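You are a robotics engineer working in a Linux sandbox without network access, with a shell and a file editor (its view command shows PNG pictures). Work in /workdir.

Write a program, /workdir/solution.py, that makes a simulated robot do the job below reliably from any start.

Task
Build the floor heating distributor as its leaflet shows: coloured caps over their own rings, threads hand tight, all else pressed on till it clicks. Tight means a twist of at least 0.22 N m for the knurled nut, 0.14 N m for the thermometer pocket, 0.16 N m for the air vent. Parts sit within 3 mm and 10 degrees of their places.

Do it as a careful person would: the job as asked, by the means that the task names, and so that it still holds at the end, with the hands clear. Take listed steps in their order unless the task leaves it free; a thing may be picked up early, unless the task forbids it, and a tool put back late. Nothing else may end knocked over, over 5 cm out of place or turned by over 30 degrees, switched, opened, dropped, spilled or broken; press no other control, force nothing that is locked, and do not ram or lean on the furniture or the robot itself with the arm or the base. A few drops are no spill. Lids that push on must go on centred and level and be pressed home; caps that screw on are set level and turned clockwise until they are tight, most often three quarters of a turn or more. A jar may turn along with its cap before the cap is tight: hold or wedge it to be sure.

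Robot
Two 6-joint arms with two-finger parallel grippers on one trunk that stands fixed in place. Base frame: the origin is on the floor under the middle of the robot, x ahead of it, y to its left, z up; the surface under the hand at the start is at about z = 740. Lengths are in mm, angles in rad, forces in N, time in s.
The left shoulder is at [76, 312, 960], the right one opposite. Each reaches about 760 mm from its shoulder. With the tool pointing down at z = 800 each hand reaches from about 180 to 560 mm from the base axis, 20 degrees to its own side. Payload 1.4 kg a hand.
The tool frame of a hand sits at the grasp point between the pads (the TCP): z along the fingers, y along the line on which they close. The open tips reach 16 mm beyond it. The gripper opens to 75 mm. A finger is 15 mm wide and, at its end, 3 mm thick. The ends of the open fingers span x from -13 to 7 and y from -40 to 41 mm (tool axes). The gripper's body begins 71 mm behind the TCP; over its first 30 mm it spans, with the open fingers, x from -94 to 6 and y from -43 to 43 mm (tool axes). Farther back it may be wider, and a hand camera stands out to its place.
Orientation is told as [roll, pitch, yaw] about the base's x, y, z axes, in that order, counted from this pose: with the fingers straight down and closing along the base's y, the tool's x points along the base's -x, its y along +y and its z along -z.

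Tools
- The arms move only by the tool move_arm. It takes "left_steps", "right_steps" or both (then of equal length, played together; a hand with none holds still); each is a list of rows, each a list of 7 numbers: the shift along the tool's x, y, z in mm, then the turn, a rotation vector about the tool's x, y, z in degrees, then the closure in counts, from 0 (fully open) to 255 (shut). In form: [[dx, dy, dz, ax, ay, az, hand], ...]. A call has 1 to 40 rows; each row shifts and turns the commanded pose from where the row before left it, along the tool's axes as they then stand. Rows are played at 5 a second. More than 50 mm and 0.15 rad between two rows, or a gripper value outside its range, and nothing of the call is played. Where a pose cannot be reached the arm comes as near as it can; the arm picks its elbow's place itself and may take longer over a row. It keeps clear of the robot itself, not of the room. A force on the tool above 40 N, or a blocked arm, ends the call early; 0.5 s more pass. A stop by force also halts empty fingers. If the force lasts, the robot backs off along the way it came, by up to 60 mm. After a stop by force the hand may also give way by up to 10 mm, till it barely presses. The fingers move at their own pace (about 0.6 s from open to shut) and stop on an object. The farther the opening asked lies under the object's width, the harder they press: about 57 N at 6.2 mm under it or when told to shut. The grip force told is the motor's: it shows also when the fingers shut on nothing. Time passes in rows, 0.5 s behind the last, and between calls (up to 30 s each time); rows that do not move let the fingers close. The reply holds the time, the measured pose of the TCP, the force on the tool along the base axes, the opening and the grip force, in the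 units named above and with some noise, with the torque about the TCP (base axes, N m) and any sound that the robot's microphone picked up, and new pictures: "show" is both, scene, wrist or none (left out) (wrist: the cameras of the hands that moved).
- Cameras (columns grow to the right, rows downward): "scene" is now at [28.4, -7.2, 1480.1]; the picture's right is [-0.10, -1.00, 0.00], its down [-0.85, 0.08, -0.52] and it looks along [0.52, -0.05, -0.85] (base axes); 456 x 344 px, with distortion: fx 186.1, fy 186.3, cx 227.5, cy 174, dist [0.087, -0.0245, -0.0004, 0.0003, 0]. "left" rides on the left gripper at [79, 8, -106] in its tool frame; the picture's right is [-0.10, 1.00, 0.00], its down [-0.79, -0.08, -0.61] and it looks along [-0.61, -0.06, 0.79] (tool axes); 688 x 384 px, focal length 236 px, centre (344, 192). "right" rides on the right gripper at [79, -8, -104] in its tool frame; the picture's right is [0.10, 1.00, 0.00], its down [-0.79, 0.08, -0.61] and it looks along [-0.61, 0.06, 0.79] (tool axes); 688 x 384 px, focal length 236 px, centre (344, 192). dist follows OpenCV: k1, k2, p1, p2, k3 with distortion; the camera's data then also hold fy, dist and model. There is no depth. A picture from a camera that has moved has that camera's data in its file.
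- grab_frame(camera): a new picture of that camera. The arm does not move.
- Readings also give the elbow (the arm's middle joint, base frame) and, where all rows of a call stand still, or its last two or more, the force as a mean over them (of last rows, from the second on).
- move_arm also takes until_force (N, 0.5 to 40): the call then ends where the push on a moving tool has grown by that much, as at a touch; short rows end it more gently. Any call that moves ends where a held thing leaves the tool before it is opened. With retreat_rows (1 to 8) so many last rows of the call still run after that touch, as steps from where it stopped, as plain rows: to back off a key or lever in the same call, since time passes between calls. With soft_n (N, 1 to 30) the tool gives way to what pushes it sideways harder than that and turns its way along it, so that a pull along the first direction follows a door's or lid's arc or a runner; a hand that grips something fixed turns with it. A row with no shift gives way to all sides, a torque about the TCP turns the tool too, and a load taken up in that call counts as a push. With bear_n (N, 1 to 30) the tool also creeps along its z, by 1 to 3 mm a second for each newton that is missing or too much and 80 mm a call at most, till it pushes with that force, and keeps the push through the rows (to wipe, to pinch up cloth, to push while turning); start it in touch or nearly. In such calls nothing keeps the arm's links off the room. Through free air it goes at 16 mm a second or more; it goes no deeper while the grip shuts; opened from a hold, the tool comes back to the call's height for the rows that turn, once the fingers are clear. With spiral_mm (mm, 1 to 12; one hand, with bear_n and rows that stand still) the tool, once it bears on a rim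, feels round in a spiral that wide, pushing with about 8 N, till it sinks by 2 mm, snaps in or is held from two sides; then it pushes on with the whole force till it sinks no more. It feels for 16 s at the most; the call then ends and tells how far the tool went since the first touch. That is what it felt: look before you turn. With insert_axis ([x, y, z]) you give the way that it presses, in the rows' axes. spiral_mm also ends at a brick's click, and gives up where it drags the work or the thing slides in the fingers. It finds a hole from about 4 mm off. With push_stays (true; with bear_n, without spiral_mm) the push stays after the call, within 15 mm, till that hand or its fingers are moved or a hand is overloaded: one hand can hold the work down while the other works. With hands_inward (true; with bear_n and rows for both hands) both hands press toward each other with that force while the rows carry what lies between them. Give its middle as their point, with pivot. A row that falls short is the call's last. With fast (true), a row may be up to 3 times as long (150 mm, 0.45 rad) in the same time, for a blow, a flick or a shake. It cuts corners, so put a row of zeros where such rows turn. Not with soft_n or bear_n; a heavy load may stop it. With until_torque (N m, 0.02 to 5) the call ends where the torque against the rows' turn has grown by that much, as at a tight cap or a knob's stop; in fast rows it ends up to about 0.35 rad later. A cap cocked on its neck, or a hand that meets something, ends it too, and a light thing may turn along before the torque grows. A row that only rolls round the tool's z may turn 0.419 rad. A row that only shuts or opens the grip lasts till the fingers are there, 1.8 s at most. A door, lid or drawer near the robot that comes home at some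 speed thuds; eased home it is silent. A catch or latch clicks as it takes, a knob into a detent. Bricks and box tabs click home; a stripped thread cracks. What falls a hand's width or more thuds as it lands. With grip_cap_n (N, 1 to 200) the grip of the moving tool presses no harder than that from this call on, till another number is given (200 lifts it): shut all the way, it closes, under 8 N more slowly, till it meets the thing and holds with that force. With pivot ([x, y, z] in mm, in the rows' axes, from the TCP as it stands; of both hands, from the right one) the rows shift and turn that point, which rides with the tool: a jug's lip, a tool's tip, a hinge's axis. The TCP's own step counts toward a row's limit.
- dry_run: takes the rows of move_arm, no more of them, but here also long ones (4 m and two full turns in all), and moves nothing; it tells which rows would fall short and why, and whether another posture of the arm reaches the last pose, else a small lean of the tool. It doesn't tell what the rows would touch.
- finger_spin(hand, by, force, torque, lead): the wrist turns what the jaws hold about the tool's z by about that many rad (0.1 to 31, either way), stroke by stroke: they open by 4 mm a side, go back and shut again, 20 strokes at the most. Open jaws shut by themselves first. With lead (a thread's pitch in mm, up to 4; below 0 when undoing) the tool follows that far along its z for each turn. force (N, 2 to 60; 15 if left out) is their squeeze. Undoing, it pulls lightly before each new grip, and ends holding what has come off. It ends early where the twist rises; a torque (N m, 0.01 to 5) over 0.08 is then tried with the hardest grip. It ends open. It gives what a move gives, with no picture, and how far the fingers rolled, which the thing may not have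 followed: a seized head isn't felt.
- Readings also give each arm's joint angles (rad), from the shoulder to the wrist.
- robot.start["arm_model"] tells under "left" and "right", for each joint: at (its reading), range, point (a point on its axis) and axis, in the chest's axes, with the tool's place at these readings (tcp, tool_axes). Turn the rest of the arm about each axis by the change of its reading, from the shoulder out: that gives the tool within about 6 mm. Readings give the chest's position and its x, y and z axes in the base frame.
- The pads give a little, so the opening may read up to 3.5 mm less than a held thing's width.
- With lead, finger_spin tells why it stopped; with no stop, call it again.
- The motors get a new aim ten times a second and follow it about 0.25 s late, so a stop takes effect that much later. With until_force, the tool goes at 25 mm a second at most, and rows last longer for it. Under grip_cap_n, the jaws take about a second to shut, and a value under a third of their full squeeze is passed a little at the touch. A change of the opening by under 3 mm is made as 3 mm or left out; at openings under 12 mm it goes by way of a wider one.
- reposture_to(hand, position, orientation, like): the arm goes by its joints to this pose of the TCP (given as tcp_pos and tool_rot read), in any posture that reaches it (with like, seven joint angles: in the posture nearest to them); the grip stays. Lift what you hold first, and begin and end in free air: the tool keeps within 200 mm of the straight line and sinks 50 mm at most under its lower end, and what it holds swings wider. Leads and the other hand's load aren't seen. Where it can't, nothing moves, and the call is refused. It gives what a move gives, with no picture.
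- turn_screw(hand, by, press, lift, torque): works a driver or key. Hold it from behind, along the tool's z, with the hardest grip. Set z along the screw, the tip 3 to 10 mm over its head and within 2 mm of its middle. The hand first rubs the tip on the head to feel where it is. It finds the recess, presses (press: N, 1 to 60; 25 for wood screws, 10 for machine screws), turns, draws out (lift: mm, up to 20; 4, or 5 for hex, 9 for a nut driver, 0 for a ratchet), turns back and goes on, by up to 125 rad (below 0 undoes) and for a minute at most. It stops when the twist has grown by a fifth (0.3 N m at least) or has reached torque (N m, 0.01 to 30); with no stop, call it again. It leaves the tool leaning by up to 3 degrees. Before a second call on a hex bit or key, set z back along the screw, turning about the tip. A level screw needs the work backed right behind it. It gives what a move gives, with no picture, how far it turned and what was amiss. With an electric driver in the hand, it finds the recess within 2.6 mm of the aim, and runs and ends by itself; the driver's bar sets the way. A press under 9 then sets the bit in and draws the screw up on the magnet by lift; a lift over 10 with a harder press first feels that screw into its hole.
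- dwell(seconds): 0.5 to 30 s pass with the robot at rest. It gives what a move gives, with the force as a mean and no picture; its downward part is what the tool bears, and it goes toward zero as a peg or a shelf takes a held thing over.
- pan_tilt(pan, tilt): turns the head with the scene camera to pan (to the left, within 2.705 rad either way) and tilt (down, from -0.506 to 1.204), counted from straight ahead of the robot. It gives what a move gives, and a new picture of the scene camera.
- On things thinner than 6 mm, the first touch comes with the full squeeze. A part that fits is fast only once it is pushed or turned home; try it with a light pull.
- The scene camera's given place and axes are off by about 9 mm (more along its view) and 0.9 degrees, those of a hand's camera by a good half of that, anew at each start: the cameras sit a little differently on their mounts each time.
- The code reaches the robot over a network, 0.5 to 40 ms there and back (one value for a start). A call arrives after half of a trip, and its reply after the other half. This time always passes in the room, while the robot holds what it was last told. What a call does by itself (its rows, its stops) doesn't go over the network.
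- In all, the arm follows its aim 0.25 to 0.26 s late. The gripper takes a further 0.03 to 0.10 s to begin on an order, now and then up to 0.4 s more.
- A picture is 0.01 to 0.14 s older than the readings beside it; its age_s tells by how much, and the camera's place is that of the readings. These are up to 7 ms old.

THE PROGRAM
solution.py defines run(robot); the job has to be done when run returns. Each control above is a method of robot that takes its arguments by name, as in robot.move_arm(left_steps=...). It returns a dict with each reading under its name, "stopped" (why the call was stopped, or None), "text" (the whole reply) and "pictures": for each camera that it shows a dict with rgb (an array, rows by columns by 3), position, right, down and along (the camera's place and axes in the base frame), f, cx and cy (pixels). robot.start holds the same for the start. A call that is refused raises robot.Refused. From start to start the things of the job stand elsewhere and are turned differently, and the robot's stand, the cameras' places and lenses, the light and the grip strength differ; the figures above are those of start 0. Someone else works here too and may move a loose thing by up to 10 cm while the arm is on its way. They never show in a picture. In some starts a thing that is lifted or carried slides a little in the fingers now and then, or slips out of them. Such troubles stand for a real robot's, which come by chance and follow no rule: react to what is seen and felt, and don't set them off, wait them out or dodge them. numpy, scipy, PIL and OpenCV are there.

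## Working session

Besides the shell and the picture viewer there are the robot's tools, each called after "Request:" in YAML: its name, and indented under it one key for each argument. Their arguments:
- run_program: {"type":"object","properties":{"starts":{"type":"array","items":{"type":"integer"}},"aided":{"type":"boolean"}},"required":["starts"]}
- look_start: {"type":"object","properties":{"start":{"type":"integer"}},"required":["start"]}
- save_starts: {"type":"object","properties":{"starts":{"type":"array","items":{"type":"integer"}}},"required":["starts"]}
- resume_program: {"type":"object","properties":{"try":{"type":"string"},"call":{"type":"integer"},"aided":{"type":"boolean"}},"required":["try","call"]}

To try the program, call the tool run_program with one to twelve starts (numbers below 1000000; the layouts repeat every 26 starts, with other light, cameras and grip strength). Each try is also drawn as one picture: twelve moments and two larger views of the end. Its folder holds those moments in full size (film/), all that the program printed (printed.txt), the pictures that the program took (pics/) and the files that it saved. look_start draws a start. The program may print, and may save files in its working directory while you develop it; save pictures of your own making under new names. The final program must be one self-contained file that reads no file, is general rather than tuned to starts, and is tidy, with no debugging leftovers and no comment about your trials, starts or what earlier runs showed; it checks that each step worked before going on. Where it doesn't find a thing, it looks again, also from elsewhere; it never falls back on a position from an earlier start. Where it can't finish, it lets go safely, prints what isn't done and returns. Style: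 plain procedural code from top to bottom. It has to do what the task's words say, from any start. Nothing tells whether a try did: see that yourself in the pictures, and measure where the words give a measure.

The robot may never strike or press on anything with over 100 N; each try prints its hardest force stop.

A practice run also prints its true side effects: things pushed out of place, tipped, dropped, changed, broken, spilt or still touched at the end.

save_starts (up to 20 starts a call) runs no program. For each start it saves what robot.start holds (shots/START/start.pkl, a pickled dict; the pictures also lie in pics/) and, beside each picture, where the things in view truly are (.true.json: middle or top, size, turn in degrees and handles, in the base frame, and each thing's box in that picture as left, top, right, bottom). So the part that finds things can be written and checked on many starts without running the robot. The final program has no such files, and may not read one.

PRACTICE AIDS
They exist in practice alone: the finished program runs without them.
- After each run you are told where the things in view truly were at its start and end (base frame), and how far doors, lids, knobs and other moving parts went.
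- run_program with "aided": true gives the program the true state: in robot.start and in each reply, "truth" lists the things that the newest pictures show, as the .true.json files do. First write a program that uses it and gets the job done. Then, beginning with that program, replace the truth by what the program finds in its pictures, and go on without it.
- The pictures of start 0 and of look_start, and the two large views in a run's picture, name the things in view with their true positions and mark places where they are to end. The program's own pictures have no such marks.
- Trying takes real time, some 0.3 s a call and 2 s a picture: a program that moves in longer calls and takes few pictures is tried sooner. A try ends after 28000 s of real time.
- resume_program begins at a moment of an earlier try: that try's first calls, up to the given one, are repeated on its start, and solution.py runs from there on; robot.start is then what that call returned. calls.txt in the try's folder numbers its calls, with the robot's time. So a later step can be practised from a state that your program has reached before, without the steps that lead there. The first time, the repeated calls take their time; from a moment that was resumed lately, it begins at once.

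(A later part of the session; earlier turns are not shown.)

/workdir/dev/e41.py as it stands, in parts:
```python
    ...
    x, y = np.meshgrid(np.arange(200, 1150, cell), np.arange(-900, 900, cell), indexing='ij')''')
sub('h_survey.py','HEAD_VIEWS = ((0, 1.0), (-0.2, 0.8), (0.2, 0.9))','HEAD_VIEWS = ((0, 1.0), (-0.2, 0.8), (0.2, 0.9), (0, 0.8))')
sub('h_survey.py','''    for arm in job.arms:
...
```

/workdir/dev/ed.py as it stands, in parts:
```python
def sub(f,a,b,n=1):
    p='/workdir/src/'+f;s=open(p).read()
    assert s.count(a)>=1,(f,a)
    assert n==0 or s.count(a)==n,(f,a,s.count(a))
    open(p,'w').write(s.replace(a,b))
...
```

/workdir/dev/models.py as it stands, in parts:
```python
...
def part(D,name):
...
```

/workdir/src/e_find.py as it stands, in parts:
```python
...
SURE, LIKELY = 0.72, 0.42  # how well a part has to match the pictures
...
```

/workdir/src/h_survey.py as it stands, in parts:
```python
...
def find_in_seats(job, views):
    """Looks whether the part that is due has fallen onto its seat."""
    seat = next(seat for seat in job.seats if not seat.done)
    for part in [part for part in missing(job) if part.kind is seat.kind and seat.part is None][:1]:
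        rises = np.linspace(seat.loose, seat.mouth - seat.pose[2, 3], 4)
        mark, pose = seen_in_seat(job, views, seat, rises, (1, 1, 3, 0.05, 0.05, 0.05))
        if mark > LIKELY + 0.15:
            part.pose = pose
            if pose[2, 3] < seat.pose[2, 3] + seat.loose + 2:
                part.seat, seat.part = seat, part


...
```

```bash
cd /workdir; cat src/i_skills.py src/j_run.py
```

```text
# ------------------------------------------------------------------------ taking and setting down

def close_on(job, arm, tool, width):
    """Comes down with open jaws to this pose of the tool and shuts them on something of this width."""
    aim = steer(job, arm, tool, (14, 5, 0))
    if length((tool_pose(arm) - tool)[:3, 3]) > 1.5 and not held_up(arm, tool):
        glide(job, arm, aim)
    dbg(job, 'close_on', miss=change(tool, tool_pose(arm)), tool=tool, force=arm.force)  #DBG
    if held_up(arm, tool) or length((tool_pose(arm) - tool)[:3, 3]) > 5:
        raise Trouble('the fingers are held up')
    play(job, arm, [0])
    check_grip(arm, width)


def check_grip(arm, width):
    if abs(arm.width + 1.2 - width) > 4:
        raise Trouble(f'the jaws closed to {arm.width:.0f} mm on a part of {width:.0f} mm')


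def approach(job, plan):
    """Brings a hand over the part and looks at it, till the best grasp lies right below; tells that grasp."""
    grasp = choose_grasp(job, plan)
    for looks in range(5):
        if grasp.cost == np.inf:
            raise Trouble('the part cannot be taken')
        arm = grasp.arm
        dbg(job, 'grasp', kind=plan.part.kind.name, arm=arm.name, cost=grasp.cost, awkward=grasp.awkward, makeshift=grasp.makeshift, tool=grasp.tool, width=grasp.width, pose=plan.part.pose)  #DBG
        reach(job, arm, raised(grasp.tool, HOVER), grasp.opening)
        if looks < 4:
            see_again(job, arm, plan.part)
            grasp = choose_grasp(job, plan, near=grasp)
        if grasp.cost < np.inf and grasp.arm is arm and abs(grasp.opening - arm.width) < 3:
            step = change(tool_pose(arm), raised(grasp.tool, HOVER))
            if length(step[:3]) < 11 and length(step[3:]) < 0.22:
                break
    return grasp


def take(job, plan):
    """Picks the part up from where it lies."""
    part, grasp = plan.part, approach(job, plan)
    arm = grasp.arm
    arm.opening = grasp.opening
    part.failed.append(grasp.tool)
    try:
        glide(job, arm, raised(grasp.tool, HOVER - 8), rest=0)
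        close_on(job, arm, grasp.tool, grasp.width)
    except Trouble as trouble:
        raise trouble if len(part.failed) % 3 else not_there(job, part)
    miss = change(grasp.tool, tool_pose(arm))
    arm.hold = arm.grasped = nudge(-miss * (1, 0, 1, 0, 1, 0)) @ inverse(grasp.tool) @ part.pose
    arm.part, arm.span, arm.makeshift, arm.sagged = part, grasp.width, grasp.makeshift, []
    arm.taken_from, part.arm, part.pose = (tool_pose(arm), part.pose), arm, None
    rise(job, arm)
    part.failed.pop()
    see_hold(arm, look(job, arm), (0, 15, 30, -15) if part.kind.name == 'pocket' else (0,))


def let_go(job, arm, pose=None):
    """Opens the jaws and lifts the hand; a part that it held stays in this pose."""
    if arm.part:
        arm.part.arm, arm.part.pose, arm.part = None, pose, None
    play(job, arm, [arm.opening])
    rise(job, arm)


def set_down(job, arm, tool, pose):
    """Lets go of the held part with the tool in one pose, so that it rests in the other, unless it has slid on the way."""
    part, kind = arm.part, arm.part.kind
    dbg(job, 'set_down', kind=kind.name, tool=tool, pose=pose)  #DBG
    reach(job, arm, raised(tool, HOVER - 12))
    if not see_hold(arm, look(job, arm)):
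        floor, lowest = (carry(T, kind.corners)[:, 2].min() for T in (pose, tool @ arm.hold))
        glide(job, arm, raised(steer(job, arm, raised(tool, max(floor - lowest, 0)), (10, 3)), -1), pace=2)
        let_go(job, arm, shifted(pose, (middle(kind, held_pose(arm)) - middle(kind, pose)) * (1, 1, 0)))
        part.known = not arm.makeshift
        see_again(job, arm, part)


# --------------------------------------------------------------------------------- filling a seat

# Where a part feels for its way in, one after another: mm beyond the seat's axis as the hand sees it, and to the left.
AIMS = ((0, 0), (-1, 0), (0.6, 0), (-0.4, 1.3), (-0.4, -1.3), (2.2, 0), (-2.4, 0), (1, 1.8), (1, -1.8), (3.8, 0))


def axis_of(job, view, seat):
    """Where the seat's mouth is seen: on the part that bears it, if there is one."""
    mouth = np.r_[seat.pose[:2, 3], seat.mouth]
    bases = [other.part for other in job.seats if other.done and other.pose[1, 3] == seat.pose[1, 3]][:1]
    for base in bases:
        mark, pose = seen_at(job, [view], base.kind, base.seat.pose, (0.4, 0.4, 1, 0.008, 0.008, 0.2), base)
        dbg(job, 'axis_of', kind=base.kind.name, mark=mark, pose=pose)  #DBG
        if mark > LIKELY:
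            return np.r_[carry(pose @ inverse(base.seat.pose), mouth)[:2], seat.mouth]
    return mouth


def feel_down(job, arm, seat, aim):
    """Lowers the held part from its seat's mouth, where aim has the tool, as long as it follows; tells whether it went in."""
    stop = seat.pose[2, 3] + seat.loose
    for height in np.maximum(np.arange(seat.mouth - 6, stop - 7, -6), stop - 2):
        glide(job, arm, raised(aim, height - seat.mouth), pace=2)
        x, y, z = held_pose(arm)[:3, 3] - (*seat.pose[:2, 3], 0)
        dbg(job, 'feel', height=height, foot=np.array([x, y, z]), force=arm.force)  #DBG
        if z > height + 3.6 or np.hypot(x, y) > 4:
            break
    return z < seat.mouth - 2.8 and np.hypot(x, y) < 4


def wriggle(job, arm, seat):
    """Works a part that has begun to go in down to its stop; tells whether it got there, or a push fit well on its way."""
    pose = held_pose(arm)
    tool = frame((*seat.pose[:2, 3], pose[2, 3]), spin(np.cross(pose[:3, 2], EZ)) @ pose[:3, :3]) @ inverse(arm.hold)
    stop, pad = seat.pose[2, 3] + seat.loose, carry(tool, PADS[0][0])
    turns = [T for T in (turned(tool, seat.pose[:3, 3], a * DEG * EZ) for a in (0, 4, 0, -4, 0, 0)) if room(arm, T) > 0]
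    play(job, arm, [q for T in turns for q in [pushing(arm, T, pad, 6)] * 2])
    glide(job, arm, raised(tool, stop - 1 - pose[2, 3]), pace=5)
    dbg(job, 'wriggle', was=pose[:3, 3], foot=held_pose(arm)[:3, 3])  #DBG
    x, y, z = held_pose(arm)[:3, 3] - (*seat.pose[:2, 3], 0)
    return z < (seat.mouth - 5 if seat.clicks else stop + 2.5) and np.hypot(x, y) < 6


def put_in(job, arm, seat, pose):
    """Brings the held part to its seat and feels for the way in; tells whether it is in."""
    def tool_at(place):
        return frame(place, pose[:3, :3]) @ inverse(arm.hold)

    dbg(job, 'put_in', kind=seat.kind.name, arm=arm.name, tool=tool_at(pose[:3, 3]))  #DBG
    reach(job, arm, tool_at((*pose[:2, 3], seat.clear + 12)))
    job.clicked, seat.fast, seat.presses, seat.turned = False, False, 0, 0
    for along, across in AIMS:
        view = look(job, arm)
        if see_hold(arm, view):
            return False
        tool, mouth, foot_point = tool_pose(arm), axis_of(job, view, seat), arm.hold[:3, 3]
        away = np.r_[unit(tool[:2, 2] - tool[:2, 0]), 0]
        along += 2.5 * (0.25 + tool[2, 0])  # a leaning hand is pushed ahead as the part touches
        if seat.clear > seat.mouth and held_pose(arm)[2, 3] > seat.clear:
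            steer(job, arm, tool_at(mouth), (seat.clear - seat.mouth + 4,), foot_point)
        aim = steer(job, arm, tool_at(mouth + along * away + across * np.cross(EZ, away)), (8, 4.5, 2.5), foot_point)
        dbg(job, 'aimed', along=along, across=across, mouth=mouth, foot=held_pose(arm)[:3, 3])  #DBG
        if feel_down(job, arm, seat, aim):
            if held_pose(arm)[2, 3] < seat.pose[2, 3] + seat.loose + 1 or wriggle(job, arm, seat):
                return True
        glide(job, arm, raised(aim, 4), pace=4, rest=0)
        glide(job, arm, raised(tool_at(mouth), seat.clear - seat.mouth + 12))
    arm.makeshift = True
    raise Trouble('the part does not go in')


def push(job, arm, tool, point, forces):
    """Pushes down with one force after another till something clicks; tells whether the part gave way."""
    free = motor_joints(arm, tool)[0]
    for force in forces:
        aim, backlash = pushing(arm, tool, point, force), np.clip(arm.q - free, -0.04, 0.04) * (1, 1, 1, 0, 0, 0)
        stop = play(job, arm, swing(arm, aim_of(arm), aim + backlash * (force > 10), 14), rest=2, expected=('blocked', 'force'))
        dbg(job, 'push', force=force, read=arm.force, moved=(tool_pose(arm) - tool)[:3, 3], lag=(aim_of(arm) - arm.q) / DEG, off=(arm.q - free) / DEG, stop=stop, clicked=job.clicked)  #DBG
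        gave_way = length(arm.q - free) > 0.02 + 0.6 * length(aim - free)
        if stop or gave_way or job.clicked or arm.force[2] > 36:
            break
    return gave_way


def press_home(job, arm, seat, tool):
    """Presses the gripped part on till it clicks, lets go and looks at it.

    Where pressing brings no click time and again, a light pull tells whether the part is fast already."""
    point = np.r_[seat.pose[:2, 3], carry(tool, PADS[0][0])[2]]
    eased = raised(tool, min(seat.pose[2, 3] + seat.loose - (tool @ arm.hold)[2, 3], 0))
    seat.presses += 1
    gave_way = push(job, arm, tool, point, (5, 10, 15, 19, 23, 27, 31, 35, 39, 43) if seat.clicks else (6,))
    play(job, arm, swing(arm, aim_of(arm), motor_joints(arm, eased)[0], 18))
    if not gave_way and not job.clicked:
        seat.fast |= not seat.clicks or seat.presses >= 3 and not push(job, arm, tool, point, (-5,))
    let_go(job, arm, seat.pose)
    seat.fast, job.clicked = seat.fast or job.clicked, False
    seat.done = check_seat(job, arm, seat) < 3 and seat.fast


def check_seat(job, arm, seat):
    """Looks at the part in its seat; tells how far it stands above its place.

    Where no picture shows it, a part that has clicked home or turned tight is taken to be in its place."""
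    for views in (lambda: [look(job, arm)], lambda: inspect(job, middle(seat.kind, seat.pose), 2)):
        views = views()
        mark, pose = seen_in_seat(job, views, seat, (0, 4.5), (1, 1, 2, 0.02, 0.02, 0.3)) if views else (0, None)
        dbg(job, 'check_seat', kind=seat.kind.name, mark=mark, off=None if pose is None else change(seat.pose, pose))  #DBG
        if mark > LIKELY - 0.1:
            return pose[2, 3] - seat.pose[2, 3]
    if seat.fast and (seat.clicks or seat.twist):
        return 0
    lose(job, seat.part, seat.pose[:3, 3])
    raise Trouble('the part is not in its seat')


def deliver(job, arm, plan):
    """Puts the held part into its seat if it is held well for that, and else down where it can be taken better."""
    seat, part = plan.seat, plan.part
    cost, pose = (np.inf, None) if arm.makeshift else choose_seating(arm, plan)
    if cost > DIRECT and plan.spots is None:
        add_detours(job, plan)
    other_cost, *place = (np.inf,) if plan.spots is None else choose_place(arm, plan)
    dbg(job, 'deliver', seat=cost, place=other_cost)  #DBG
    if other_cost < cost:
        plan.lying[length(plan.spots[:, :2] - place[1][:2, 3]) < 40] += 0.5
        set_down(job, arm, *place)
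    elif cost == np.inf:
        set_down(job, arm, *arm.taken_from)
    elif put_in(job, arm, seat, pose):
        part.seat, seat.part = seat, part
        if seat.twist:
            let_go(job, arm, raised(seat.pose, seat.loose))
            check_seat(job, arm, seat)
        else:
            press_home(job, arm, seat, frame((*seat.pose[:2, 3], held_pose(arm)[2, 3]), pose[:3, :3]) @ inverse(arm.hold))


def grip_in_seat(job, arm, seat, tool, width, opening):
    arm.opening = opening
    reach(job, arm, raised(tool, HOVER - 10), opening)
    check_seat(job, arm, seat)
    reach(job, arm, raised(tool, HOVER - 10))
    close_on(job, arm, tool, width)


def press_again(job, seat):
    """Takes a new and steep hold of a part that sits in its seat, and presses it home."""
    holds, heights, offers = holds_of(seat.kind), height_map(job, (seat.part,)), []
    for arm in job.arms:
        k, tools, cost = seatings(arm, heights, seat, holds.tool, holds.width, holds.opening)
        offers += [(c + holds.cost[j] + 2 * (1 + T[2, 2]), arm, j, T) for c, j, T in zip(cost, k, tools) if c < np.inf]
    if not offers:
        raise Trouble('the seat is out of reach')
    _, arm, k, tool = min(offers, key=lambda offer: offer[0])
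    grip_in_seat(job, arm, seat, raised(tool, seat.loose), holds.width[k], holds.opening[k])
    arm.hold = inverse(tool) @ seat.pose
    press_home(job, arm, seat, raised(tool, seat.loose))


# ---------------------------------------------------------------------------------------- threads

RESERVE = 10 * DEG  # of a stroke, for the last twist


def choose_stroke(job, seat):
    """The arm and hold that turn the part farthest at a time: the tool's pose at no turn, and the stroke's ends."""
    holds, heights, best = holds_of(seat.kind), height_map(job, (seat.part,)), Record(gain=-np.inf)
    turns = np.arange(-110, 111, 5) * DEG
    spun = seat.pose @ np.array([frame(turn=a * EZ) for a in turns])
    upright = (holds.tool[:, 2, 2] < -0.25) & (holds.tool[:, 2, 0] <= 0) & (abs(holds.tool[:, 2, 1]) < 0.01)
    for arm, k in product(job.arms, np.flatnonzero(upright)):
        cost = awkwardness(arm, heights, spun @ holds.tool[k], holds.width[k], holds.opening[k], 10)
        for steps in range(32, 4, -1):
            worst = np.lib.stride_tricks.sliding_window_view(cost, steps + 1).max(1)
            stroke = steps * 5 * DEG - RESERVE
            flats = 60 * DEG if seat.kind.name == 'pocket' and stroke > 59 * DEG else 0
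            stroke = flats * int(stroke / flats + 0.01) if flats else stroke
            gain = np.log(stroke) - worst.min() - holds.cost[k] + 0.3 * bool(flats)
            if gain > best.gain:
                start = turns[worst.argmin() + steps]
                best = Record(gain=gain, arm=arm, tool=seat.pose @ holds.tool[k], width=holds.width[k], opening=holds.opening[k],
                              start=start, end=start - stroke, flats=flats)
    if best.gain == -np.inf:
        raise Trouble('the seat is out of reach')
    return best


def turn_of(arm):
    """How far the tool, with level jaws, is turned about the upright."""
    jaw = tool_pose(arm)[:3, 1]
    return np.arctan2(-jaw[0], jaw[1])


def twist_on(arm, seat):
    """The torque with which the part in the seat resists a clockwise turn."""
    lever = (tool_pose(arm) - seat.pose)[:3, 3] @ foot(arm)[:3, :3]
    return arm.torque[2] + np.cross(lever, arm.force)[2] / 1000


def screw_in(job, seat):
    """Turns the part in the seat clockwise, stroke by stroke, till it is tight."""
    stroke, axis = choose_stroke(job, seat), seat.pose[:3, 3]
    arm, point, firm = stroke.arm, carry(stroke.tool, PADS[0][0]), 1.6 * seat.twist + 0.07
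    dbg(job, 'stroke', arm=arm.name, start=stroke.start / DEG, end=stroke.end / DEG, tool=stroke.tool, gain=stroke.gain)  #DBG

    def arc(a, b, pace, force=0):
        turns = np.linspace(a, b, int(np.ceil(abs(b - a) / (pace * DEG) + 0.01)) + 1)[1:]
        return [pushing(arm, turned(stroke.tool, axis, turn * EZ), np.r_[axis[:2], point[2]], force) for turn in turns]

    def tightness():
        """Twists on by degrees; tells 2 if the part then resists with far more than what is asked, 1 for a good deal more."""
        start, twists = turn_of(arm), []
        for turn in start - RESERVE * np.array([0.06, 0.12, 0.18, 0.26, 0.36, 0.5, 0.65, 0.8, 1]):
            play(job, arm, arc(turn, turn, 8), rest=2)
            twists.append(twist_on(arm, seat))
            if twists[-1] > firm:
                break
        dbg(job, 'tight', twists=np.round(twists, 2), turned=(start - turn_of(arm)) / DEG)  #DBG
        play(job, arm, arc(turn_of(arm), turn_of(arm), 8), rest=0)
        return 2 if twists[-1] > firm else int(np.median(twists[-3:]) > seat.twist + 0.08)

    def grip_anew():
        """Opens the jaws, turns back to the stroke's start and shuts them; tells how far that squeezed them off the part."""
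        here, start = turn_of(arm), stroke.start
        if stroke.flats:
            start = here + stroke.flats * np.floor((start + 4 * DEG - here) / stroke.flats)
        back = arc(here, start, 8)
        play(job, arm, [*arc(here, here, 8), arm.opening, *back, back[-1], 0], rest=0)
        dbg(job, 'anew', off=length(carry(tool_pose(arm) - turned(stroke.tool, axis, start * EZ), PADS[0][0])))  #DBG
        return length(carry(tool_pose(arm) - turned(stroke.tool, axis, start * EZ), PADS[0][0]))

    grip_in_seat(job, arm, seat, turned(stroke.tool, axis, (stroke.start + stroke.end) / 2 * EZ), stroke.width, stroke.opening)
    tight = 0
    for _ in range(int(1800 * DEG / (stroke.start - stroke.end)) + 3):
        start = turn_of(arm)
        slow = np.clip(start - (960 * DEG - seat.turned), stroke.end, start)
        quick, gentle = arc(start, slow, 8, 2), arc(slow, stroke.end, 2.5, 2)
        for leg in [quick + gentle[:5], *(gentle[k:k + 5] for k in range(5, len(gentle), 5))]:
            stop = play(job, arm, leg, rest=0, expected=('torque',), until_torque=0.25)
            if stop or twist_on(arm, seat) > firm:
                break
        seat.turned += start - turn_of(arm)
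        dbg(job, 'turned', total=seat.turned / DEG, twist=twist_on(arm, seat), stop=bool(stop), width=arm.width, pad=carry(tool_pose(arm), PADS[0][0]), force=arm.force)  #DBG
        if stop or tight or twist_on(arm, seat) > seat.twist:
            tight += int(twist_on(arm, seat) > firm) + tightness()
        if tight >= 2:
            break
        while grip_anew() > 7.5 and stroke.start - stroke.end > 55 * DEG:
            stroke.start, stroke.flats = stroke.start - 15 * DEG, 0
        check_grip(arm, stroke.width)
    let_go(job, arm)
    seat.fast = tight > 0
    seat.done = check_seat(job, arm, seat) < 2.2 and seat.fast


# ---------------------------------------------------------------------------------------- the job

DIRECT = 1.6  # the cost up to which a part is brought to its seat without a thought of setting it down on the way


def best_plan(job, seat):
    """The plan for the loose part that is brought to the seat most easily, or for one that is in its way."""
    plans = [new_plan(job, part, seat) for part in job.parts if part.kind is seat.kind and part.pose is not None and not part.seat]
    if not plans:
        raise Trouble('the part is not found')
    costs = [choose_grasp(job, plan).cost for plan in plans]
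    if min(costs) > DIRECT:
        for plan in plans:
            add_detours(job, plan)
        costs = [choose_grasp(job, plan).cost for plan in plans]
    if min(costs) < np.inf:
        return plans[np.argmin(costs)]
    places = np.array([seat.pose[:3, 3]] + [plan.part.pose[:3, 3] for plan in plans])
    others = [(length(part.pose[:3, 3] - places).min(), part) for part in job.parts if part.pose is not None and not part.seat]
    for distance, other in sorted(others, key=lambda item: item[0]):
        if distance < 160 and other.kind is not seat.kind and other.cleared < 2:
            plan = new_plan(job, other, next(own for own in job.seats if own.kind is other.kind and not own.done))
            add_detours(job, plan)
            if choose_grasp(job, plan).cost < np.inf:
                other.cleared += 1
                return plan
    for plan in plans:
        lose(job, plan.part, plan.part.pose[:3, 3])
    raise Trouble('the part cannot be taken')


def advance(job, seat):
    """Does the next thing that the seat needs."""
    holder = next((arm for arm in job.arms if arm.part), None)
    if holder:
        holder.makeshift |= job.plan.seat is not seat
        deliver(job, holder, job.plan)
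    elif job.lost_at is not None:
        place, job.lost_at = job.lost_at, None
        search(job, place)
    elif seat.part:
        (screw_in if seat.twist else press_again)(job, seat)
    else:
        job.plan = best_plan(job, seat)
        take(job, job.plan)


def recover(job):
    """After a trouble: notes a part that has left the fingers, lets go of one that is in its seat, and lifts the hands."""
    for arm in job.arms:
        if arm.part and arm.width < 0.5 * arm.span:
            lose(job, arm.part, tool_pose(arm)[:3, 3])
        if not arm.parked:
            try:
                if arm.part and not arm.part.seat:
                    rise(job, arm)
                else:
                    let_go(job, arm, arm.part and arm.part.seat.pose)
            except Trouble as trouble:
                print(f'While lifting the {arm.name} hand: {trouble}.')


def fill(job, seat):
    """Works on the seat till it is done; tells whether that came about."""
    job.searches, job.clicked = 0, False
    for _ in range(30):
        try:
            advance(job, seat)
        except Trouble as trouble:
            print(f'{seat.kind.name}: {trouble}.')
            dbg(job, 'trouble', text=str(trouble))  #DBG
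            recover(job)
            if job.lost_at is None and any(part.kind is seat.kind for part in missing(job)):
                job.lost_at = seat.pose[:3, 3] - 150 * EX
        if seat.done:
            seat.part.pose = seat.pose
            dbg(job, 'done', kind=seat.kind.name)  #DBG
        if seat.done or job.searches >= 3:
            break
    return seat.done


def clear_hands(job):
    """Sets down what a hand still holds and parks both arms."""
    for arm in job.arms * 3:
        try:
            if arm.part:
                arm.makeshift = True
                deliver(job, arm, job.plan)
            if not arm.part:
                park(job, arm)
        except Trouble:
            recover(job)


def new_job(robot):
    seats = leaflet()
    parts = [Record(kind=seat.kind, pose=None, arm=None, seat=None, known=False, failed=[], cleared=0) for seat in seats]
    job = Record(robot=robot, arms=[new_arm('left', 1), new_arm('right', -1)], seats=seats, parts=parts, plan=None,
                 lost_at=None, searches=0, empty_spots=[], clicked=False, grey=np.zeros(3))
    take_readings(job, robot.start)
    for arm in job.arms:
        arm.command = arm.read
    return job


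def run(robot):
    job = new_job(robot)
    try:
        views = get_to_know(job)
        dbg(job, 'found', parts=[(part.kind.name, part.pose, getattr(part, 'mark', 0)) for part in job.parts], arms=[vars(arm) for arm in job.arms])  #DBG
        search(job, np.array([-200.0, 0, 10]), views)
        del views
        for seat in job.seats:
            if not fill(job, seat):
                break
    except Trouble as trouble:
        print(f'Stopped: {trouble}.')
    clear_hands(job)
    left = [seat.kind.name for seat in job.seats if not seat.done]
    print('Not done: ' + ', '.join(left) + '.' if left else 'The distributor is built.')
```

```bash
cd /workdir; cat src/g_move.py; cat dev/q2.py dev/q1.py dev/redo.py
```

```text
# ----------------------------------------------------------------------------------- getting about

HOVER = 40
PARK = (250, 480, 980, 0, 0)
MIDWAY = (360, 260, 980, 0, 20)


def posture(arm, x, y, z, heading, tilt):
    """Joint angles for a pose that is told in the robot's base frame, for the left arm and in degrees."""
    return joints_for(arm.side, leaning((x, y * arm.side, z), heading * arm.side * DEG, tilt * DEG))[0]


def lifted(arm, T, level):
    """The pose over this one at the level, drawn back toward the shoulder as far as the reach demands."""
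    back = np.r_[unit((shoulder_of(arm) - T[:3, 3])[:2]), 0]
    poses = np.array([shifted(T, max(level - T[2, 3], 0) * (EZ + slope * back)) for slope in (0, 0.15, 0.3, 0.5, -0.3, 0.8)])
    return poses[np.argmax(leeway(arm, poses) > -0.02)]


def route(arm, heights, start, goal, opening):
    """Joint angles along a free way up, across and down, with the change of the jaws' opening; None if there is none."""
    points, widths = HAND, (arm.width, max(arm.width, opening or 0), opening or arm.width)
    if arm.part:
        points = np.vstack([HAND, np.pad(carry(arm.hold, arm.part.kind.corners), ((0, 0), (0, 2)))]).astype(np.float32)
    far = length((goal - start)[:2, 3]) > 60
    for level in (0, 80, 110, 140, 170, 200, 240):
        up, over = lifted(arm, start, level), lifted(arm, goal, level)
        ends = [motor_joints(arm, T)[0] for T in (up, over)]
        legs = [straight(up, start, 6), [up, *(true_pose(arm, q) for q in swing(arm, *ends, 10))], straight(over, goal, 6)]
        rising, across, sinking = (headroom(heights, np.array(leg), width, width, points) for leg, width in zip(legs, widths))
        lowest = headroom(np.zeros((1, *MAP_SIZE), np.float32), np.array(legs[1]), widths[1], widths[1], points)[0].min()
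        if (across[1].min() > (18 if far else 8) and (lowest > 72 or not far)
                and all(leg[0].min() > min(leg[0][-1], 4) - 0.5 for leg in (rising, sinking))
                and leeway(arm, np.array(legs[1])).min() > min(leeway(arm, np.array([start, goal])).min(), 0) - 0.03):
            return [*(line(arm, start, up, 22) if level > start[2, 3] else []), *([opening] if opening else []),
                    *swing(arm, *ends, 35), *(line(arm, over, goal, 18) if level > goal[2, 3] else [])]
    return None


def travel(job, arm, goal, opening=None):
    """Brings the tool to the goal, over all that stands on the table."""
    arm.local, arm.parked = np.eye(4), False
    heights, start = height_map(job), true_pose(arm, aim_of(arm))
    ways = [route(arm, heights, start, goal, opening)]
    if ways[0] is None:
        midway = true_pose(arm, posture(arm, *MIDWAY))
        ways = [route(arm, heights, start, midway, None), route(arm, heights, midway, goal, opening)]
    if any(way is None for way in ways):
        raise Trouble('there is no free way')
    play(job, arm, sum(ways, []), rest=2)
    miss = change(arm.command, arm.read)
    astray = length(miss[:3]) > 6 or length(miss[3:]) > 0.04
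    dbg(job, 'travel', arm=arm.name, goal=goal, miss=miss, rows=len(sum(ways, [])), legs=len(ways))  #DBG
    arm.command = arm.command @ nudge(miss * (1 if astray else 0.25))
    if astray:
        glide(job, arm, goal)


def park(job, arm):
    if not arm.parked:
        travel(job, arm, true_pose(arm, posture(arm, *PARK)), None if arm.part else OPEN)
        arm.parked = True


def reach(job, arm, goal, opening=None):
    """Travels to the goal once the other arm is out of the way."""
    park(job, job.arms[arm is job.arms[0]])
    travel(job, arm, goal, opening)


def held_up(arm, goal):
    return tool_pose(arm)[2, 3] > goal[2, 3] + 2 and arm.force[2] > 8


def steer(job, arm, goal, rises, point=(0, 0, 0)):
    """Comes down over the goal in steps; tells the pose to command for the tool's point to get there though the arm trails."""
    aim = goal
    for rise in rises:
        glide(job, arm, raised(aim, rise), pace=8)
        if held_up(arm, raised(goal, rise)):
            break
        aim = shifted(aim, 0.6 * (carry(raised(goal, rise), point) - carry(tool_pose(arm), point)))
    return aim


def rise(job, arm, by=HOVER, pace=12):
    """Lifts the tool straight up, as far as the arm can."""
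    start = true_pose(arm, aim_of(arm))
    heights = [height for height in np.linspace(by, 0, 9) if room(arm, raised(start, height)) > -0.02]
    glide(job, arm, raised(start, max(heights, default=0)), pace)
from redo import *
from q1 import mkjob
run='027_start1017';V,arms=rebuild(run);job=mkjob(0,14);job.seats[13].pose
for p,s in zip(job.parts,job.seats): p.pose=s.pose if s.kind.name not in('dial','tip','handle') else None
k=KINDS['dial'];ims=[];place=np.array([-168,129,20.])
for ns in ([959],[961],[965,967,969],[973,975],[977,979],[982,984],[1031,1033,1036]):
    vs=[V[n] for n in ns]
    r=identify(job,vs,[k],place);print(ns,[(round(m,2),brief(P),middle(k,P)) for m,P,_ in r])
    T=resting(k,place,np.pi,198*DEG);m,P=fit_part(patches_at(job,vs,place,52,'steel'),k,T);print('   from lean',round(m,2),brief(P),middle(k,P))
    ims.append(show(Record(run=run,n=ns[0]),vs[0],k,[P]+[x[1] for x in r],4,45))
sheet(ims,4)
from redo import *
def mkjob(k,upto):
    job=Record(parts=parts(),seats=leaflet())
    for p,s in zip(job.parts[:upto],job.seats): p.pose=s.pose
    return job
def brass(view,y,z=SEAT_TOP,r=10):
    eye=view.camera[:3,3];a=np.arctan2(eye[1]-y,eye[0])+np.linspace(-1,1,9)
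    P=np.c_[r*np.cos(a),y+r*np.sin(a),np.full(9,z)];P=carry(inverse(view.camera),P);P=P[in_sight(view,P)]
    return sample(tints(view,['brass'])['brass'],project(view,P)).mean() if len(P)>4 else np.nan
if __name__=='__main__':
  ims=[]
  for run,k,ns in (('027_start1014',6,(493,495,497,564,566,571,573,575)),('027_start1016',5,(306,309,362,364,366,370,372,374))):
    V,arms=rebuild(run);job=mkjob(k,k);seat=job.seats[k]
    for n in ns:
        v=V[n];fits=[seen_at(job,[v],seat.kind,raised(seat.pose,by),(1,1,2,.02,.02,.3)) for by in (0,4.5)]
        emp=[seen_at(job,[v],seat.kind,raised(job.seats[k+1].pose,by),(1,1,2,.02,.02,.3))[0] for by in (0,4.5)]
        print(run,n,'fit %.2f'%v.fit,[(round(float(m),2),round(float(P[2,3]-60),1)) for m,P in fits],'empty',np.round(emp,2),'brass',np.round([brass(v,y) for y in SEATS],2))
        ims.append(show(Record(run=run,n=n),v,seat.kind,[max(fits,key=lambda f:f[0])[1]],4,40))
  sheet(ims,4)
"""views of a final run, rebuilt from its pictures"""
from lib import *
from PIL import Image
def rebuild(run,upto=10**9):
    cache=f'/tmp/redo_{run}.pkl'
    if os.path.exists(cache): return pickle.load(open(cache,'rb'))
    s=int(run.split('start')[1]);st=pickle.load(open(f'/workdir/shots/{s}/start.pkl','rb'))
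    job=new_job(Record(start=st));given={}
    cam=lambda p: frame(p['position'],np.array([p['right'],p['down'],p['along']]).T)
    for arm in job.arms: given[arm.name]=inverse(arm.read)@cam(st['pictures'][arm.name])
    fs=sorted(glob.glob(f'/workdir/runs/{run}/pics/*.png'),key=lambda f:int(os.path.basename(f).split('_')[0]))
    out={};shots={'left':[],'right':[]};stand=None
    for f in fs:
        n,c=os.path.basename(f)[:-4].split('_');n=int(n)
        if n==0: continue
        p=json.load(open(f[:-3]+'json'));p['rgb']=np.array(Image.open(f).convert('RGB'))
        if c=='scene': stand=find_stand(p,None);continue
        arm=job.arms[c=='right'];T=cam(p)@inverse(given[c]);u,_,vt=np.linalg.svd(T[:3,:3]);T[:3,:3]=u@vt
        q=joints_for(arm.side,T)[0];shots[c].append((n,p,q))
        if len(shots[c])==7:
            arm.stand=stand;fit_mount(arm,[x[1] for x in shots[c]]);V=[hand_view(arm,p,q,75) for n,p,q in shots[c]]
            for k in (0,1,6,5,2,3,4): locate_camera(job,arm,V[k])
            arm.local=np.eye(4)
            for (n,_,_),v in zip(shots[c],V): out[n]=place_view(job,arm,v);v.arm=c;v.width=75
        elif len(shots[c])>7:
            dark=cv2.GaussianBlur(np.log(p['rgb'].max(2)+np.float32(20)),(0,0),1);v=new_view(p);best=(-9,75)
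            for w in range(8,76,1):
                z,near,far,thick=FINGER[1:5].T
                P=lambda d: project(v,carry(inverse(arm.mount),np.vstack([np.c_[near,s*(w/2+thick+d),z] for s in (1,-1)])))
                best=max(best,((sample(dark,P(1.5))-sample(dark,P(-1.5))).mean(),w))
            arm.local=np.eye(4);v=hand_view(arm,p,q,best[1]);v.located=locate_camera(job,arm,v);out[n]=place_view(job,arm,v);v.arm=c;v.width=best[1]
    pickle.dump((out,job.arms),open(cache,'wb'));return out,job.arms
if __name__=='__main__':
    V,arms=rebuild(sys.argv[1]);print(sys.argv[1],len(V),[a.agreed for a in arms],np.percentile([getattr(v,'fit',0) for v in V.values()],[10,50,90]))
```

```bash
cd /workdir/dev; PYTHONPATH=. python3 - <<'E'
from ed import *
sub('h_survey.py',"        if mark > LIKELY + 0.15:\n            part.pose = pose","        if mark > LIKELY + 0.05:\n            part.pose = pose")
E
cd /workdir; python3 dev/build.py dev; cat dev/lib.py | head -60; cd dev; ls /tmp/redo_*; time python3 q2.py
```

```text
2139 lines
import re,glob,pickle,sys,os,time,json
for _f in sorted(glob.glob('/workdir/src/[a-y]_*.py')): exec(compile(re.sub('.*#FIN','',open(_f).read()),_f,'exec'))
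exec(open('/workdir/dev/rec.py').read());exec(open('/workdir/dev/tail.py').read())
np.set_printoptions(precision=2,suppress=True,linewidth=200)
def sheet(ims,cols,out='/workdir/v/a.png'):
    w=max(i.shape[1] for i in ims);h=max(i.shape[0] for i in ims)
    W=np.zeros((h*((len(ims)+cols-1)//cols),w*cols,3),np.uint8)
    for k,im in enumerate(ims): W[(k//cols)*h:(k//cols)*h+im.shape[0],(k%cols)*w:(k%cols)*w+im.shape[1]]=im
    cv2.imwrite(out,W[:,:,::-1])
def draw(view,items=(),sc=1,txt='',at=None,half=None,rot=True):
    rgb=view if isinstance(view,np.ndarray) else view.rgb;o=np.zeros(2)
    if at is not None:
        half=np.broadcast_to(half,2);o=np.round(at)-half;rgb=cv2.getRectSubPix(rgb,tuple(int(x) for x in 2*half+1),tuple(map(float,np.round(at))))
    im=cv2.resize(rgb,None,fx=sc,fy=sc,interpolation=cv2.INTER_CUBIC)
    for uv,col in items:
        for u in uv: cv2.circle(im,tuple(((u-o+.5)*sc-.5).round().astype(int)),0 if sc<5 else 1,col,-1)
    if rot: im=im[::-1,::-1].copy()
    if txt: cv2.putText(im,txt,(3,13),0,.45,(0,0,0),3);cv2.putText(im,txt,(3,13),0,.45,(255,255,0),1)
    return im
def load(run): return pickle.load(open(f'/workdir/runs/{run}/log.pkl','rb'))
def truth_all(s):
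    seen={}
    for c in ['scene','left','right']:
        for t in json.load(open(f'/workdir/shots/{s%26}/pics/000_{c}.true.json'))['things']: seen[(t['name'],tuple(t['centre']))]=t
    return list(seen.values())
STAND={0:(690,-65),1:(640,-15),2:(590,35),3:(690,-115),4:(640,85),5:(690,-15),6:(640,35),7:(640,-65),8:(690,-65),9:(640,-65),10:(690,-115),11:(590,35),12:(640,35),13:(640,-65),14:(640,-15),15:(640,85),16:(590,-65),17:(690,-65),18:(590,85),19:(640,-115),20:(590,-65),21:(640,35),22:(690,-65),23:(590,-65),24:(640,35),25:(640,-15)}
NAMES=['insert']*4+['nut']*4+list(COLOURS)+['pocket','vent','dial','tip','handle']
def parts(): return [Record(kind=KINDS[n],pose=None,arm=None,mark=0,seat=None,known=False,failed=[],cleared=0) for n in NAMES]
def looks(run):
    """call number -> Record(view as the program had it, notes that followed, truth)"""
    from PIL import Image
    L=read_log(run);files=[f for f in sorted(glob.glob(f'/workdir/runs/{run}/pics/*.png'),key=lambda f:int(os.path.basename(f).split('_')[0])) if not os.path.basename(f).startswith('000')]
    n=-1;k=0;out={};last=None
    for x in L:
        if x[0]=='note':
            if last is not None and x[2]['call']==last.n: last.notes.append((x[1],x[2]))
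            continue
        n+=1
        if x[0]=='pan_tilt': k+=1
        if x[0]=='grab_frame' and k<len(files):
            last=out[n]=Record(n=n,file=files[k],pic=x[2]['pictures'][x[1]['camera']],notes=[],truth=x[2].get('truth',[]),cam=x[1]['camera'],run=run);k+=1
    return out
def view_of(l):
    from PIL import Image
    note=next(v for t,v in l.notes if t=='look');v=new_view(dict(l.pic,rgb=np.array(Image.open(l.file).convert('RGB'))))
    v.masked=cover(v,gripper(note['width']),inverse(note['mount']),3);v.camera=note['tool']@note['mount'];v.tool=note['tool'];v.mount=note['mount'];v.width=note['width']
    v.grey=grey_of(v,np.float32([5,5,5]));return v
def true_of(l,name):
    off=np.r_[STAND[int(l.run.split('start')[1])%26],749]
    return [(np.array(t['centre'])-off,t.get('tilt'),t.get('yaw'),t) for t in l.truth if short(t['name'])==name]
def show(l,v,kind,poses,sc=5,half=45,txt=''):
    at=project(v,carry(inverse(v.camera),middle(kind,poses[0])))
    return draw(v,[(outline(Record(**{**vars(v),'masked':v.masked*False}),inverse(v.camera)@P,kind.shape,(),2.5).uv,c) for P,c in zip(poses,((255,0,0),(0,255,255),(255,255,0)))],sc,f'{l.run[4:]} #{l.n} '+txt,at,half)
/tmp/redo_027_start1014.pkl
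/tmp/redo_027_start1016.pkl
/tmp/redo_027_start1017.pkl
[959] [(np.float64(0.44), '[-176.4  127.7   39.1]t154h1', array([-166.66,  127.95,   19.39]))]
   from lean 0.42 [-177.2  128.1   39.3]t153h1 [-167.18  128.32   19.74]
[961] [(np.float64(0.57), '[-178.   128.5   39. ]t154h-1', array([-168.3 ,  128.28,   19.24]))]
   from lean 0.55 [-178.3  128.6   39. ]t153h-0 [-168.28  128.47   19.44]
[965, 967, 969] [(np.float64(0.5), '[-178.2  128.4   39.8]t154h1', array([-168.47,  128.53,   20.13]))]
   from lean 0.48 [-179.3  128.8   40.1]t152h0 [-169.01  128.81   20.66]
[973, 975] [(np.float64(0.46), '[-177.9  130.5   39.5]t154h-1', array([-168.26,  130.28,   19.69]))]
   from lean 0.43 [-179.2  129.5   40.2]t152h-1 [-168.92  129.42   20.76]
[977, 979] [(np.float64(0.53), '[-176.7  130.5   39.6]t155h-2', array([-167.5 ,  130.14,   19.59]))]
   from lean 0.52 [-178.8  129.8   40.2]t152h-2 [-168.67  129.44   20.73]
[982, 984] [(np.float64(0.42), '[-177.6  128.    39.4]t154h0', array([-167.76,  128.07,   19.73]))]
   from lean 0.37 [-176.8  128.    40. ]t156h1 [-167.76  128.14   19.92]
[1031, 1033, 1036] [(np.float64(0.51), '[-177.8  128.3   39.6]t154h0', array([-168.22,  128.34,   19.81]))]
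   from lean 0.47 [-179.1  128.8   39.9]t152h-0 [-168.83  128.73   20.47]
real	0m3.444s
user	0m3.313s
sys	0m0.220s
```

```bash
cd /workdir; cat src/c_arm.py
```

```text
# ------------------------------------------------------------------------------------ the two arms

JOINT_LOW = np.array([-2.583, -1.536, 0.035, -1.536, 0.035, -2.059])
JOINT_HIGH = np.array([3.019, 2.059, 3.054, 1.536, 3.107, 2.059])
LINK_MASS = np.array([0, 1.47, 0.98, 0.47, 0.40, 0.9])
DOWN = np.diag([-1.0, 1, -1])
WRIST = (-44, 0, -166.3)  # in the tool's axes
PLAY = np.r_[[0.6] * 3, [0.002] * 3]  # what the errors below leave unexplained
GIVE = np.array([0.0034, 0.0037, 0.004, 0.112, 0.115, 0.105])  # of each joint under a load, in rad per N m
# How far an arm may differ from its drawing: joint zeros, sag under each joint's load, its foot, its camera.
ERROR_SPREAD = np.r_[[0.04] * 6, 0.001, 0.003, 0.003, 0.01, 0.02, 0.01, 15, 15, 8, [0.02] * 3, [1.2] * 3, [0.006] * 3]


def chain(side, q):
    """The tool's pose for these joint angles, with a point and the axis of each joint."""
    points = np.array([[60, 0, 960], [80, 0, 960], [80, 0, 1224], [20, 0, 1469], [20, 0, 1543], [20, 0, 1543.0]])
    points += 300 * side * EY
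    axes = np.array([-side * EZ, EY, EY, EY, -side * EX, EY])
    R, t = np.eye(3), np.zeros(3)
    for k in range(6):
        step = spin(axes[k] * q[k])
        t, points[k], axes[k] = t + R @ (points[k] - step @ points[k]), R @ points[k] + t, R @ axes[k]
        R = R @ step
    return frame(t, R) @ frame((64, 133.7 * side, 1543), side * 90 * DEG * EX), points, axes


def joints_for(side, T):
    """The elbow-up joint angles for one or many poses of the tool, and by how much the arm is short of straight."""
    wx, wy, wz = (T[..., :3, :] @ (*WRIST, 1) - (60, 300 * side, 960)).T
    heading = np.arctan2(wy, wx)
    cos, sin = np.cos(heading), np.sin(heading)
    x, z = ((cos * a + sin * b, cos * b - sin * a, c) for a, b, c in (T[..., :3, 0].T, T[..., :3, 2].T))
    pitch = np.arctan2(z[0], z[2]) % (2 * np.pi)
    cos, sin = np.cos(pitch), np.sin(pitch)
    out, up = np.hypot(wx, wy) - 20 - 74 * sin, wz - 74 * cos
    upper, fore = 264, np.hypot(60, 245)
    cosine = (out ** 2 + up ** 2 - upper ** 2 - fore ** 2) / (2 * upper * fore)
    bend = np.arccos(np.clip(cosine, -1, 1))
    shoulder = np.arctan2(out, up) - np.arctan2(fore * np.sin(bend), upper + fore * np.cos(bend))
    elbow = bend + np.arctan2(60, 245)
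    roll = np.arctan2(x[1] * (sin * z[0] + cos * z[2]) - z[1] * (sin * x[0] + cos * x[2]), cos * x[0] - sin * x[2])
    q = [-side * heading, shoulder, elbow, pitch - shoulder - elbow, np.arccos(np.clip(-side * z[1], -1, 1)), -side * roll]
    return np.array(q).T, bend - 5 * np.maximum(cosine - 1, 0)


def joint_loads(side, q):
    """The torque of the arm's own weight about each joint, in N m."""
    T, points, axes = chain(side, q)
    centres = np.vstack([(points[:5] + points[1:]) / 2, carry(T, (-25, 0, -85))])
    lever = np.cumsum((centres * LINK_MASS[:, None])[::-1], 0)[::-1] - points * np.cumsum(LINK_MASS[::-1])[::-1, None]
    return 9.81e-3 * (lever[:, 0] * axes[:, 1] - lever[:, 1] * axes[:, 0])


def foot(arm):
    """From the robot's base frame, as this arm has it, to the distributor's frame."""
    shoulder = frame((60, 300 * arm.side, 920))
    return arm.stand @ shoulder @ nudge(arm.errors[12:18]) @ inverse(shoulder)


def true_joints(arm, q):
    return q + arm.errors[:6] + arm.errors[6:12] * joint_loads(arm.side, q)


def true_pose(arm, q):
    """Where the tool truly is when the motors read q."""
    return foot(arm) @ chain(arm.side, true_joints(arm, q))[0] @ arm.local


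def motor_joints(arm, T):
    """What the motors must read for the tool to be at T, and the room left to the joints' ends."""
    q, bend = joints_for(arm.side, inverse(foot(arm)) @ T @ inverse(arm.local))
    read = 2 * q - true_joints(arm, q)
    return read, min((np.minimum(q, read) - JOINT_LOW).min(), (JOINT_HIGH - np.maximum(q, read)).min(),
                     min(bend, bend + read[2] - q[2]) - 0.2)


def room(arm, T):
    return motor_joints(arm, T)[1]


def tool_pose(arm):
    return true_pose(arm, arm.q)


def held_pose(arm):
    return tool_pose(arm) @ arm.hold


def camera_mount(arm):
    return arm.mount @ nudge(arm.errors[18:24])


def shoulder_of(arm):
    return carry(foot(arm), (60, 300 * arm.side, 960))


def heading_to(arm, place):
    away = np.asarray(place[:2]) - shoulder_of(arm)[:2]
    return np.arctan2(away[1], away[0])


def leaning(place, heading, tilt):
    """The tool's pose with level jaws and the fingers leaning from straight down toward the heading."""
    return frame(place, spin(heading * EZ) @ spin(-tilt * EY) @ DOWN)


def new_arm(name, side):
    mount = frame((79.3, 7.6 * side, -106.3), spin((90 + 5.6 * side) * DEG * EZ) @ spin(-37.7 * DEG * EX))
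    return Record(name=name, side=side, mount=mount, stand=np.eye(4), errors=np.zeros(24), local=np.eye(4),
                  sightings=[], agreed=0, command=None, parked=False, grip=0, opening=OPEN,
                  part=None, hold=None, grasped=None, sagged=[], span=0, makeshift=False, taken_from=None)


def listen(job, reply):
    job.clicked |= any(line.startswith('heard') and ('snap' in line or 'click' in line) for line in reply['text'].splitlines())


def take_readings(job, reply):
    job.reply = reply
    listen(job, reply)
    for arm in job.arms:
        roll, pitch, yaw = reply[arm.name + '_tool_rot']
        arm.read = frame(reply[arm.name + '_tcp_pos'], spin(yaw * EZ) @ spin(pitch * EY) @ spin(roll * EX) @ DOWN)
        arm.q = joints_for(arm.side, arm.read)[0]
        arm.width = reply[arm.name + '_gripper_width']
        arm.force = np.array(reply[arm.name + '_contact_force'])
        arm.torque = np.array(reply[arm.name + '_ft_torque'])


def fit_arm(arm):
    """Finds the arm's errors from all pictures in which its camera's true pose was seen."""
    arm.local = np.eye(4)
    for _ in range(3 if len(arm.sightings) < 8 else 1):
        terms = []
        for q, seen, doubt in arm.sightings:
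            T, points, axes = chain(arm.side, true_joints(arm, q))
            camera = T @ camera_mount(arm)
            R, place = camera[:3, :3], camera[:3, 3]
            by_joint = np.vstack([R.T @ np.cross(axes, place - points).T, R.T @ axes.T])
            by_foot = np.block([[R.T, R.T @ np.cross(np.eye(3), place - (60, 300 * arm.side, 920)).T],
                                [np.zeros((3, 3)), R.T]])
            slope = np.hstack([by_joint, by_joint * joint_loads(arm.side, q), by_foot, np.eye(6)])
            miss = change(foot(arm) @ camera, seen) + slope @ arm.errors
            terms.append((slope, miss, np.linalg.inv(doubt + np.diag(PLAY ** 2))))
        trust = np.ones(len(terms))
        for _ in range(6):
            normal = np.diag(ERROR_SPREAD ** -2.0) + sum(t * J.T @ W @ J for t, (J, _, W) in zip(trust, terms))
            errors = np.linalg.solve(normal, sum(t * J.T @ W @ e for t, (J, e, W) in zip(trust, terms)))
            trust = np.array([1 / (1 + (e - J @ errors) @ W @ (e - J @ errors) / 12) for J, e, W in terms])
        arm.errors = errors
    slope, miss, weight = terms[-1]
    mount = camera_mount(arm)
    arm.local = mount @ nudge(PLAY ** 2 * (weight @ (miss - slope @ errors))) @ inverse(mount)


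# -------------------------------------------------------------------------------------------- rows

class Trouble(Exception):
    """A step did not go as it should."""


def play(job, arm, aims, rest=1, expected=(), **options):
    """Commands the joint angles one after another and then rests some rows; a plain number among them is a new opening.

    Tells why the arm was stopped, if that was for one of the expected reasons."""
    poses, grips = [arm.command], []
    for aim in aims:
        arm.grip = arm.grip if np.ndim(aim) else int(np.clip(round(255 * (1 - aim / OPEN)), 0, 255))
        poses += straight(poses[-1], chain(arm.side, aim)[0], 48, 0.148) if np.ndim(aim) else poses[-1:]
        grips += [arm.grip] * (len(poses) - 1 - len(grips))
    poses, grips = poses + poses[-1:] * rest, grips + [arm.grip] * rest
    steps = [change(a, b) for a, b in zip(poses, poses[1:])]
    rows = [[*step[:3].round(4).tolist(), *(step[3:] / DEG).round(5).tolist(), grip] for step, grip in zip(steps, grips)]
    for first in range(0, len(rows), 40):
        last = min(first + 40, len(rows))
        try:
            take_readings(job, job.robot.move_arm(**{arm.name + '_steps': rows[first:last]}, **options))
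        except job.robot.Refused as refusal:
            raise Trouble(f'a move was refused: {refusal}') from None
        arm.command, arm.grip = poses[last], grips[last - 1]
        stop = job.reply['stopped'] or ('out of reach' in job.reply['text'] and 'a pose was out of reach')
        if stop:
            arm.command = arm.read
            if not any(word in stop for word in expected):
                raise Trouble(stop)
            return stop
    if arm.part is not None and arm.grip == 255 and arm.width < 0.5 * arm.span:
        raise Trouble('the part has left the fingers')
    return None


def aim_of(arm):
    return joints_for(arm.side, arm.command)[0]


def straight(A, B, pace, turn=0.13):
    """Poses along the straight way from A to B, pace mm apart at the most."""
    step = change(A, B)
    n = int(max(1, np.ceil(length(step[:3]) / pace), np.ceil(length(step[3:]) / min(turn, pace / 150))))
    return [A @ nudge(step * k / n) for k in range(1, n + 1)]


def swing(arm, q0, q1, pace):
    """Joint angles along the way from q0 to q1 by the joints, with a gentle start and end."""
    ends = [chain(arm.side, q0 + (q1 - q0) * k / 8)[0] for k in range(9)]
    steps = np.array([change(a, b) for a, b in zip(ends, ends[1:])])
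    n = int(np.ceil(8 * max(length(steps[:, :3]).max() / pace, length(steps[:, 3:]).max() / 0.125, 0.1)))
    return [q0 + (q1 - q0) * k / n for k in np.r_[0.5:n, n]]


def line(arm, A, B, pace):
    return [motor_joints(arm, T)[0] for T in straight(A, B, pace)]


def glide(job, arm, goal, pace=10, **options):
    """Moves the tool in a straight line."""
    return play(job, arm, line(arm, true_pose(arm, aim_of(arm)), goal, pace), **options)


def sweep(job, arm, q):
    """Moves the arm by its joints."""
    arm.local, arm.parked = np.eye(4), False
    play(job, arm, swing(arm, aim_of(arm), q, 40))


def levers(arm, q, point):
    """The torque on each joint, in N m, for each newton along x, y and z at the point."""
    _, points, axes = chain(arm.side, true_joints(arm, q))
    return np.cross(axes @ foot(arm)[:3, :3].T, point - carry(foot(arm), points)) / 1000


def pushing(arm, T, point, force):
    """The command at which the soft joints hold the tool at T while it pushes down at the point with this force.

    Where that is too much for the wrist, the push is slanted to relieve it."""
    q = motor_joints(arm, T)[0]
    lever = levers(arm, q, point)
    relief = max(abs(lever[3, 2]) * force - 3.0, 0) * np.sign(lever[3, 2]) / (lever[3, :2] @ lever[3, :2])
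    return q + GIVE * (lever @ np.r_[relief * lever[3, :2], -force])
```

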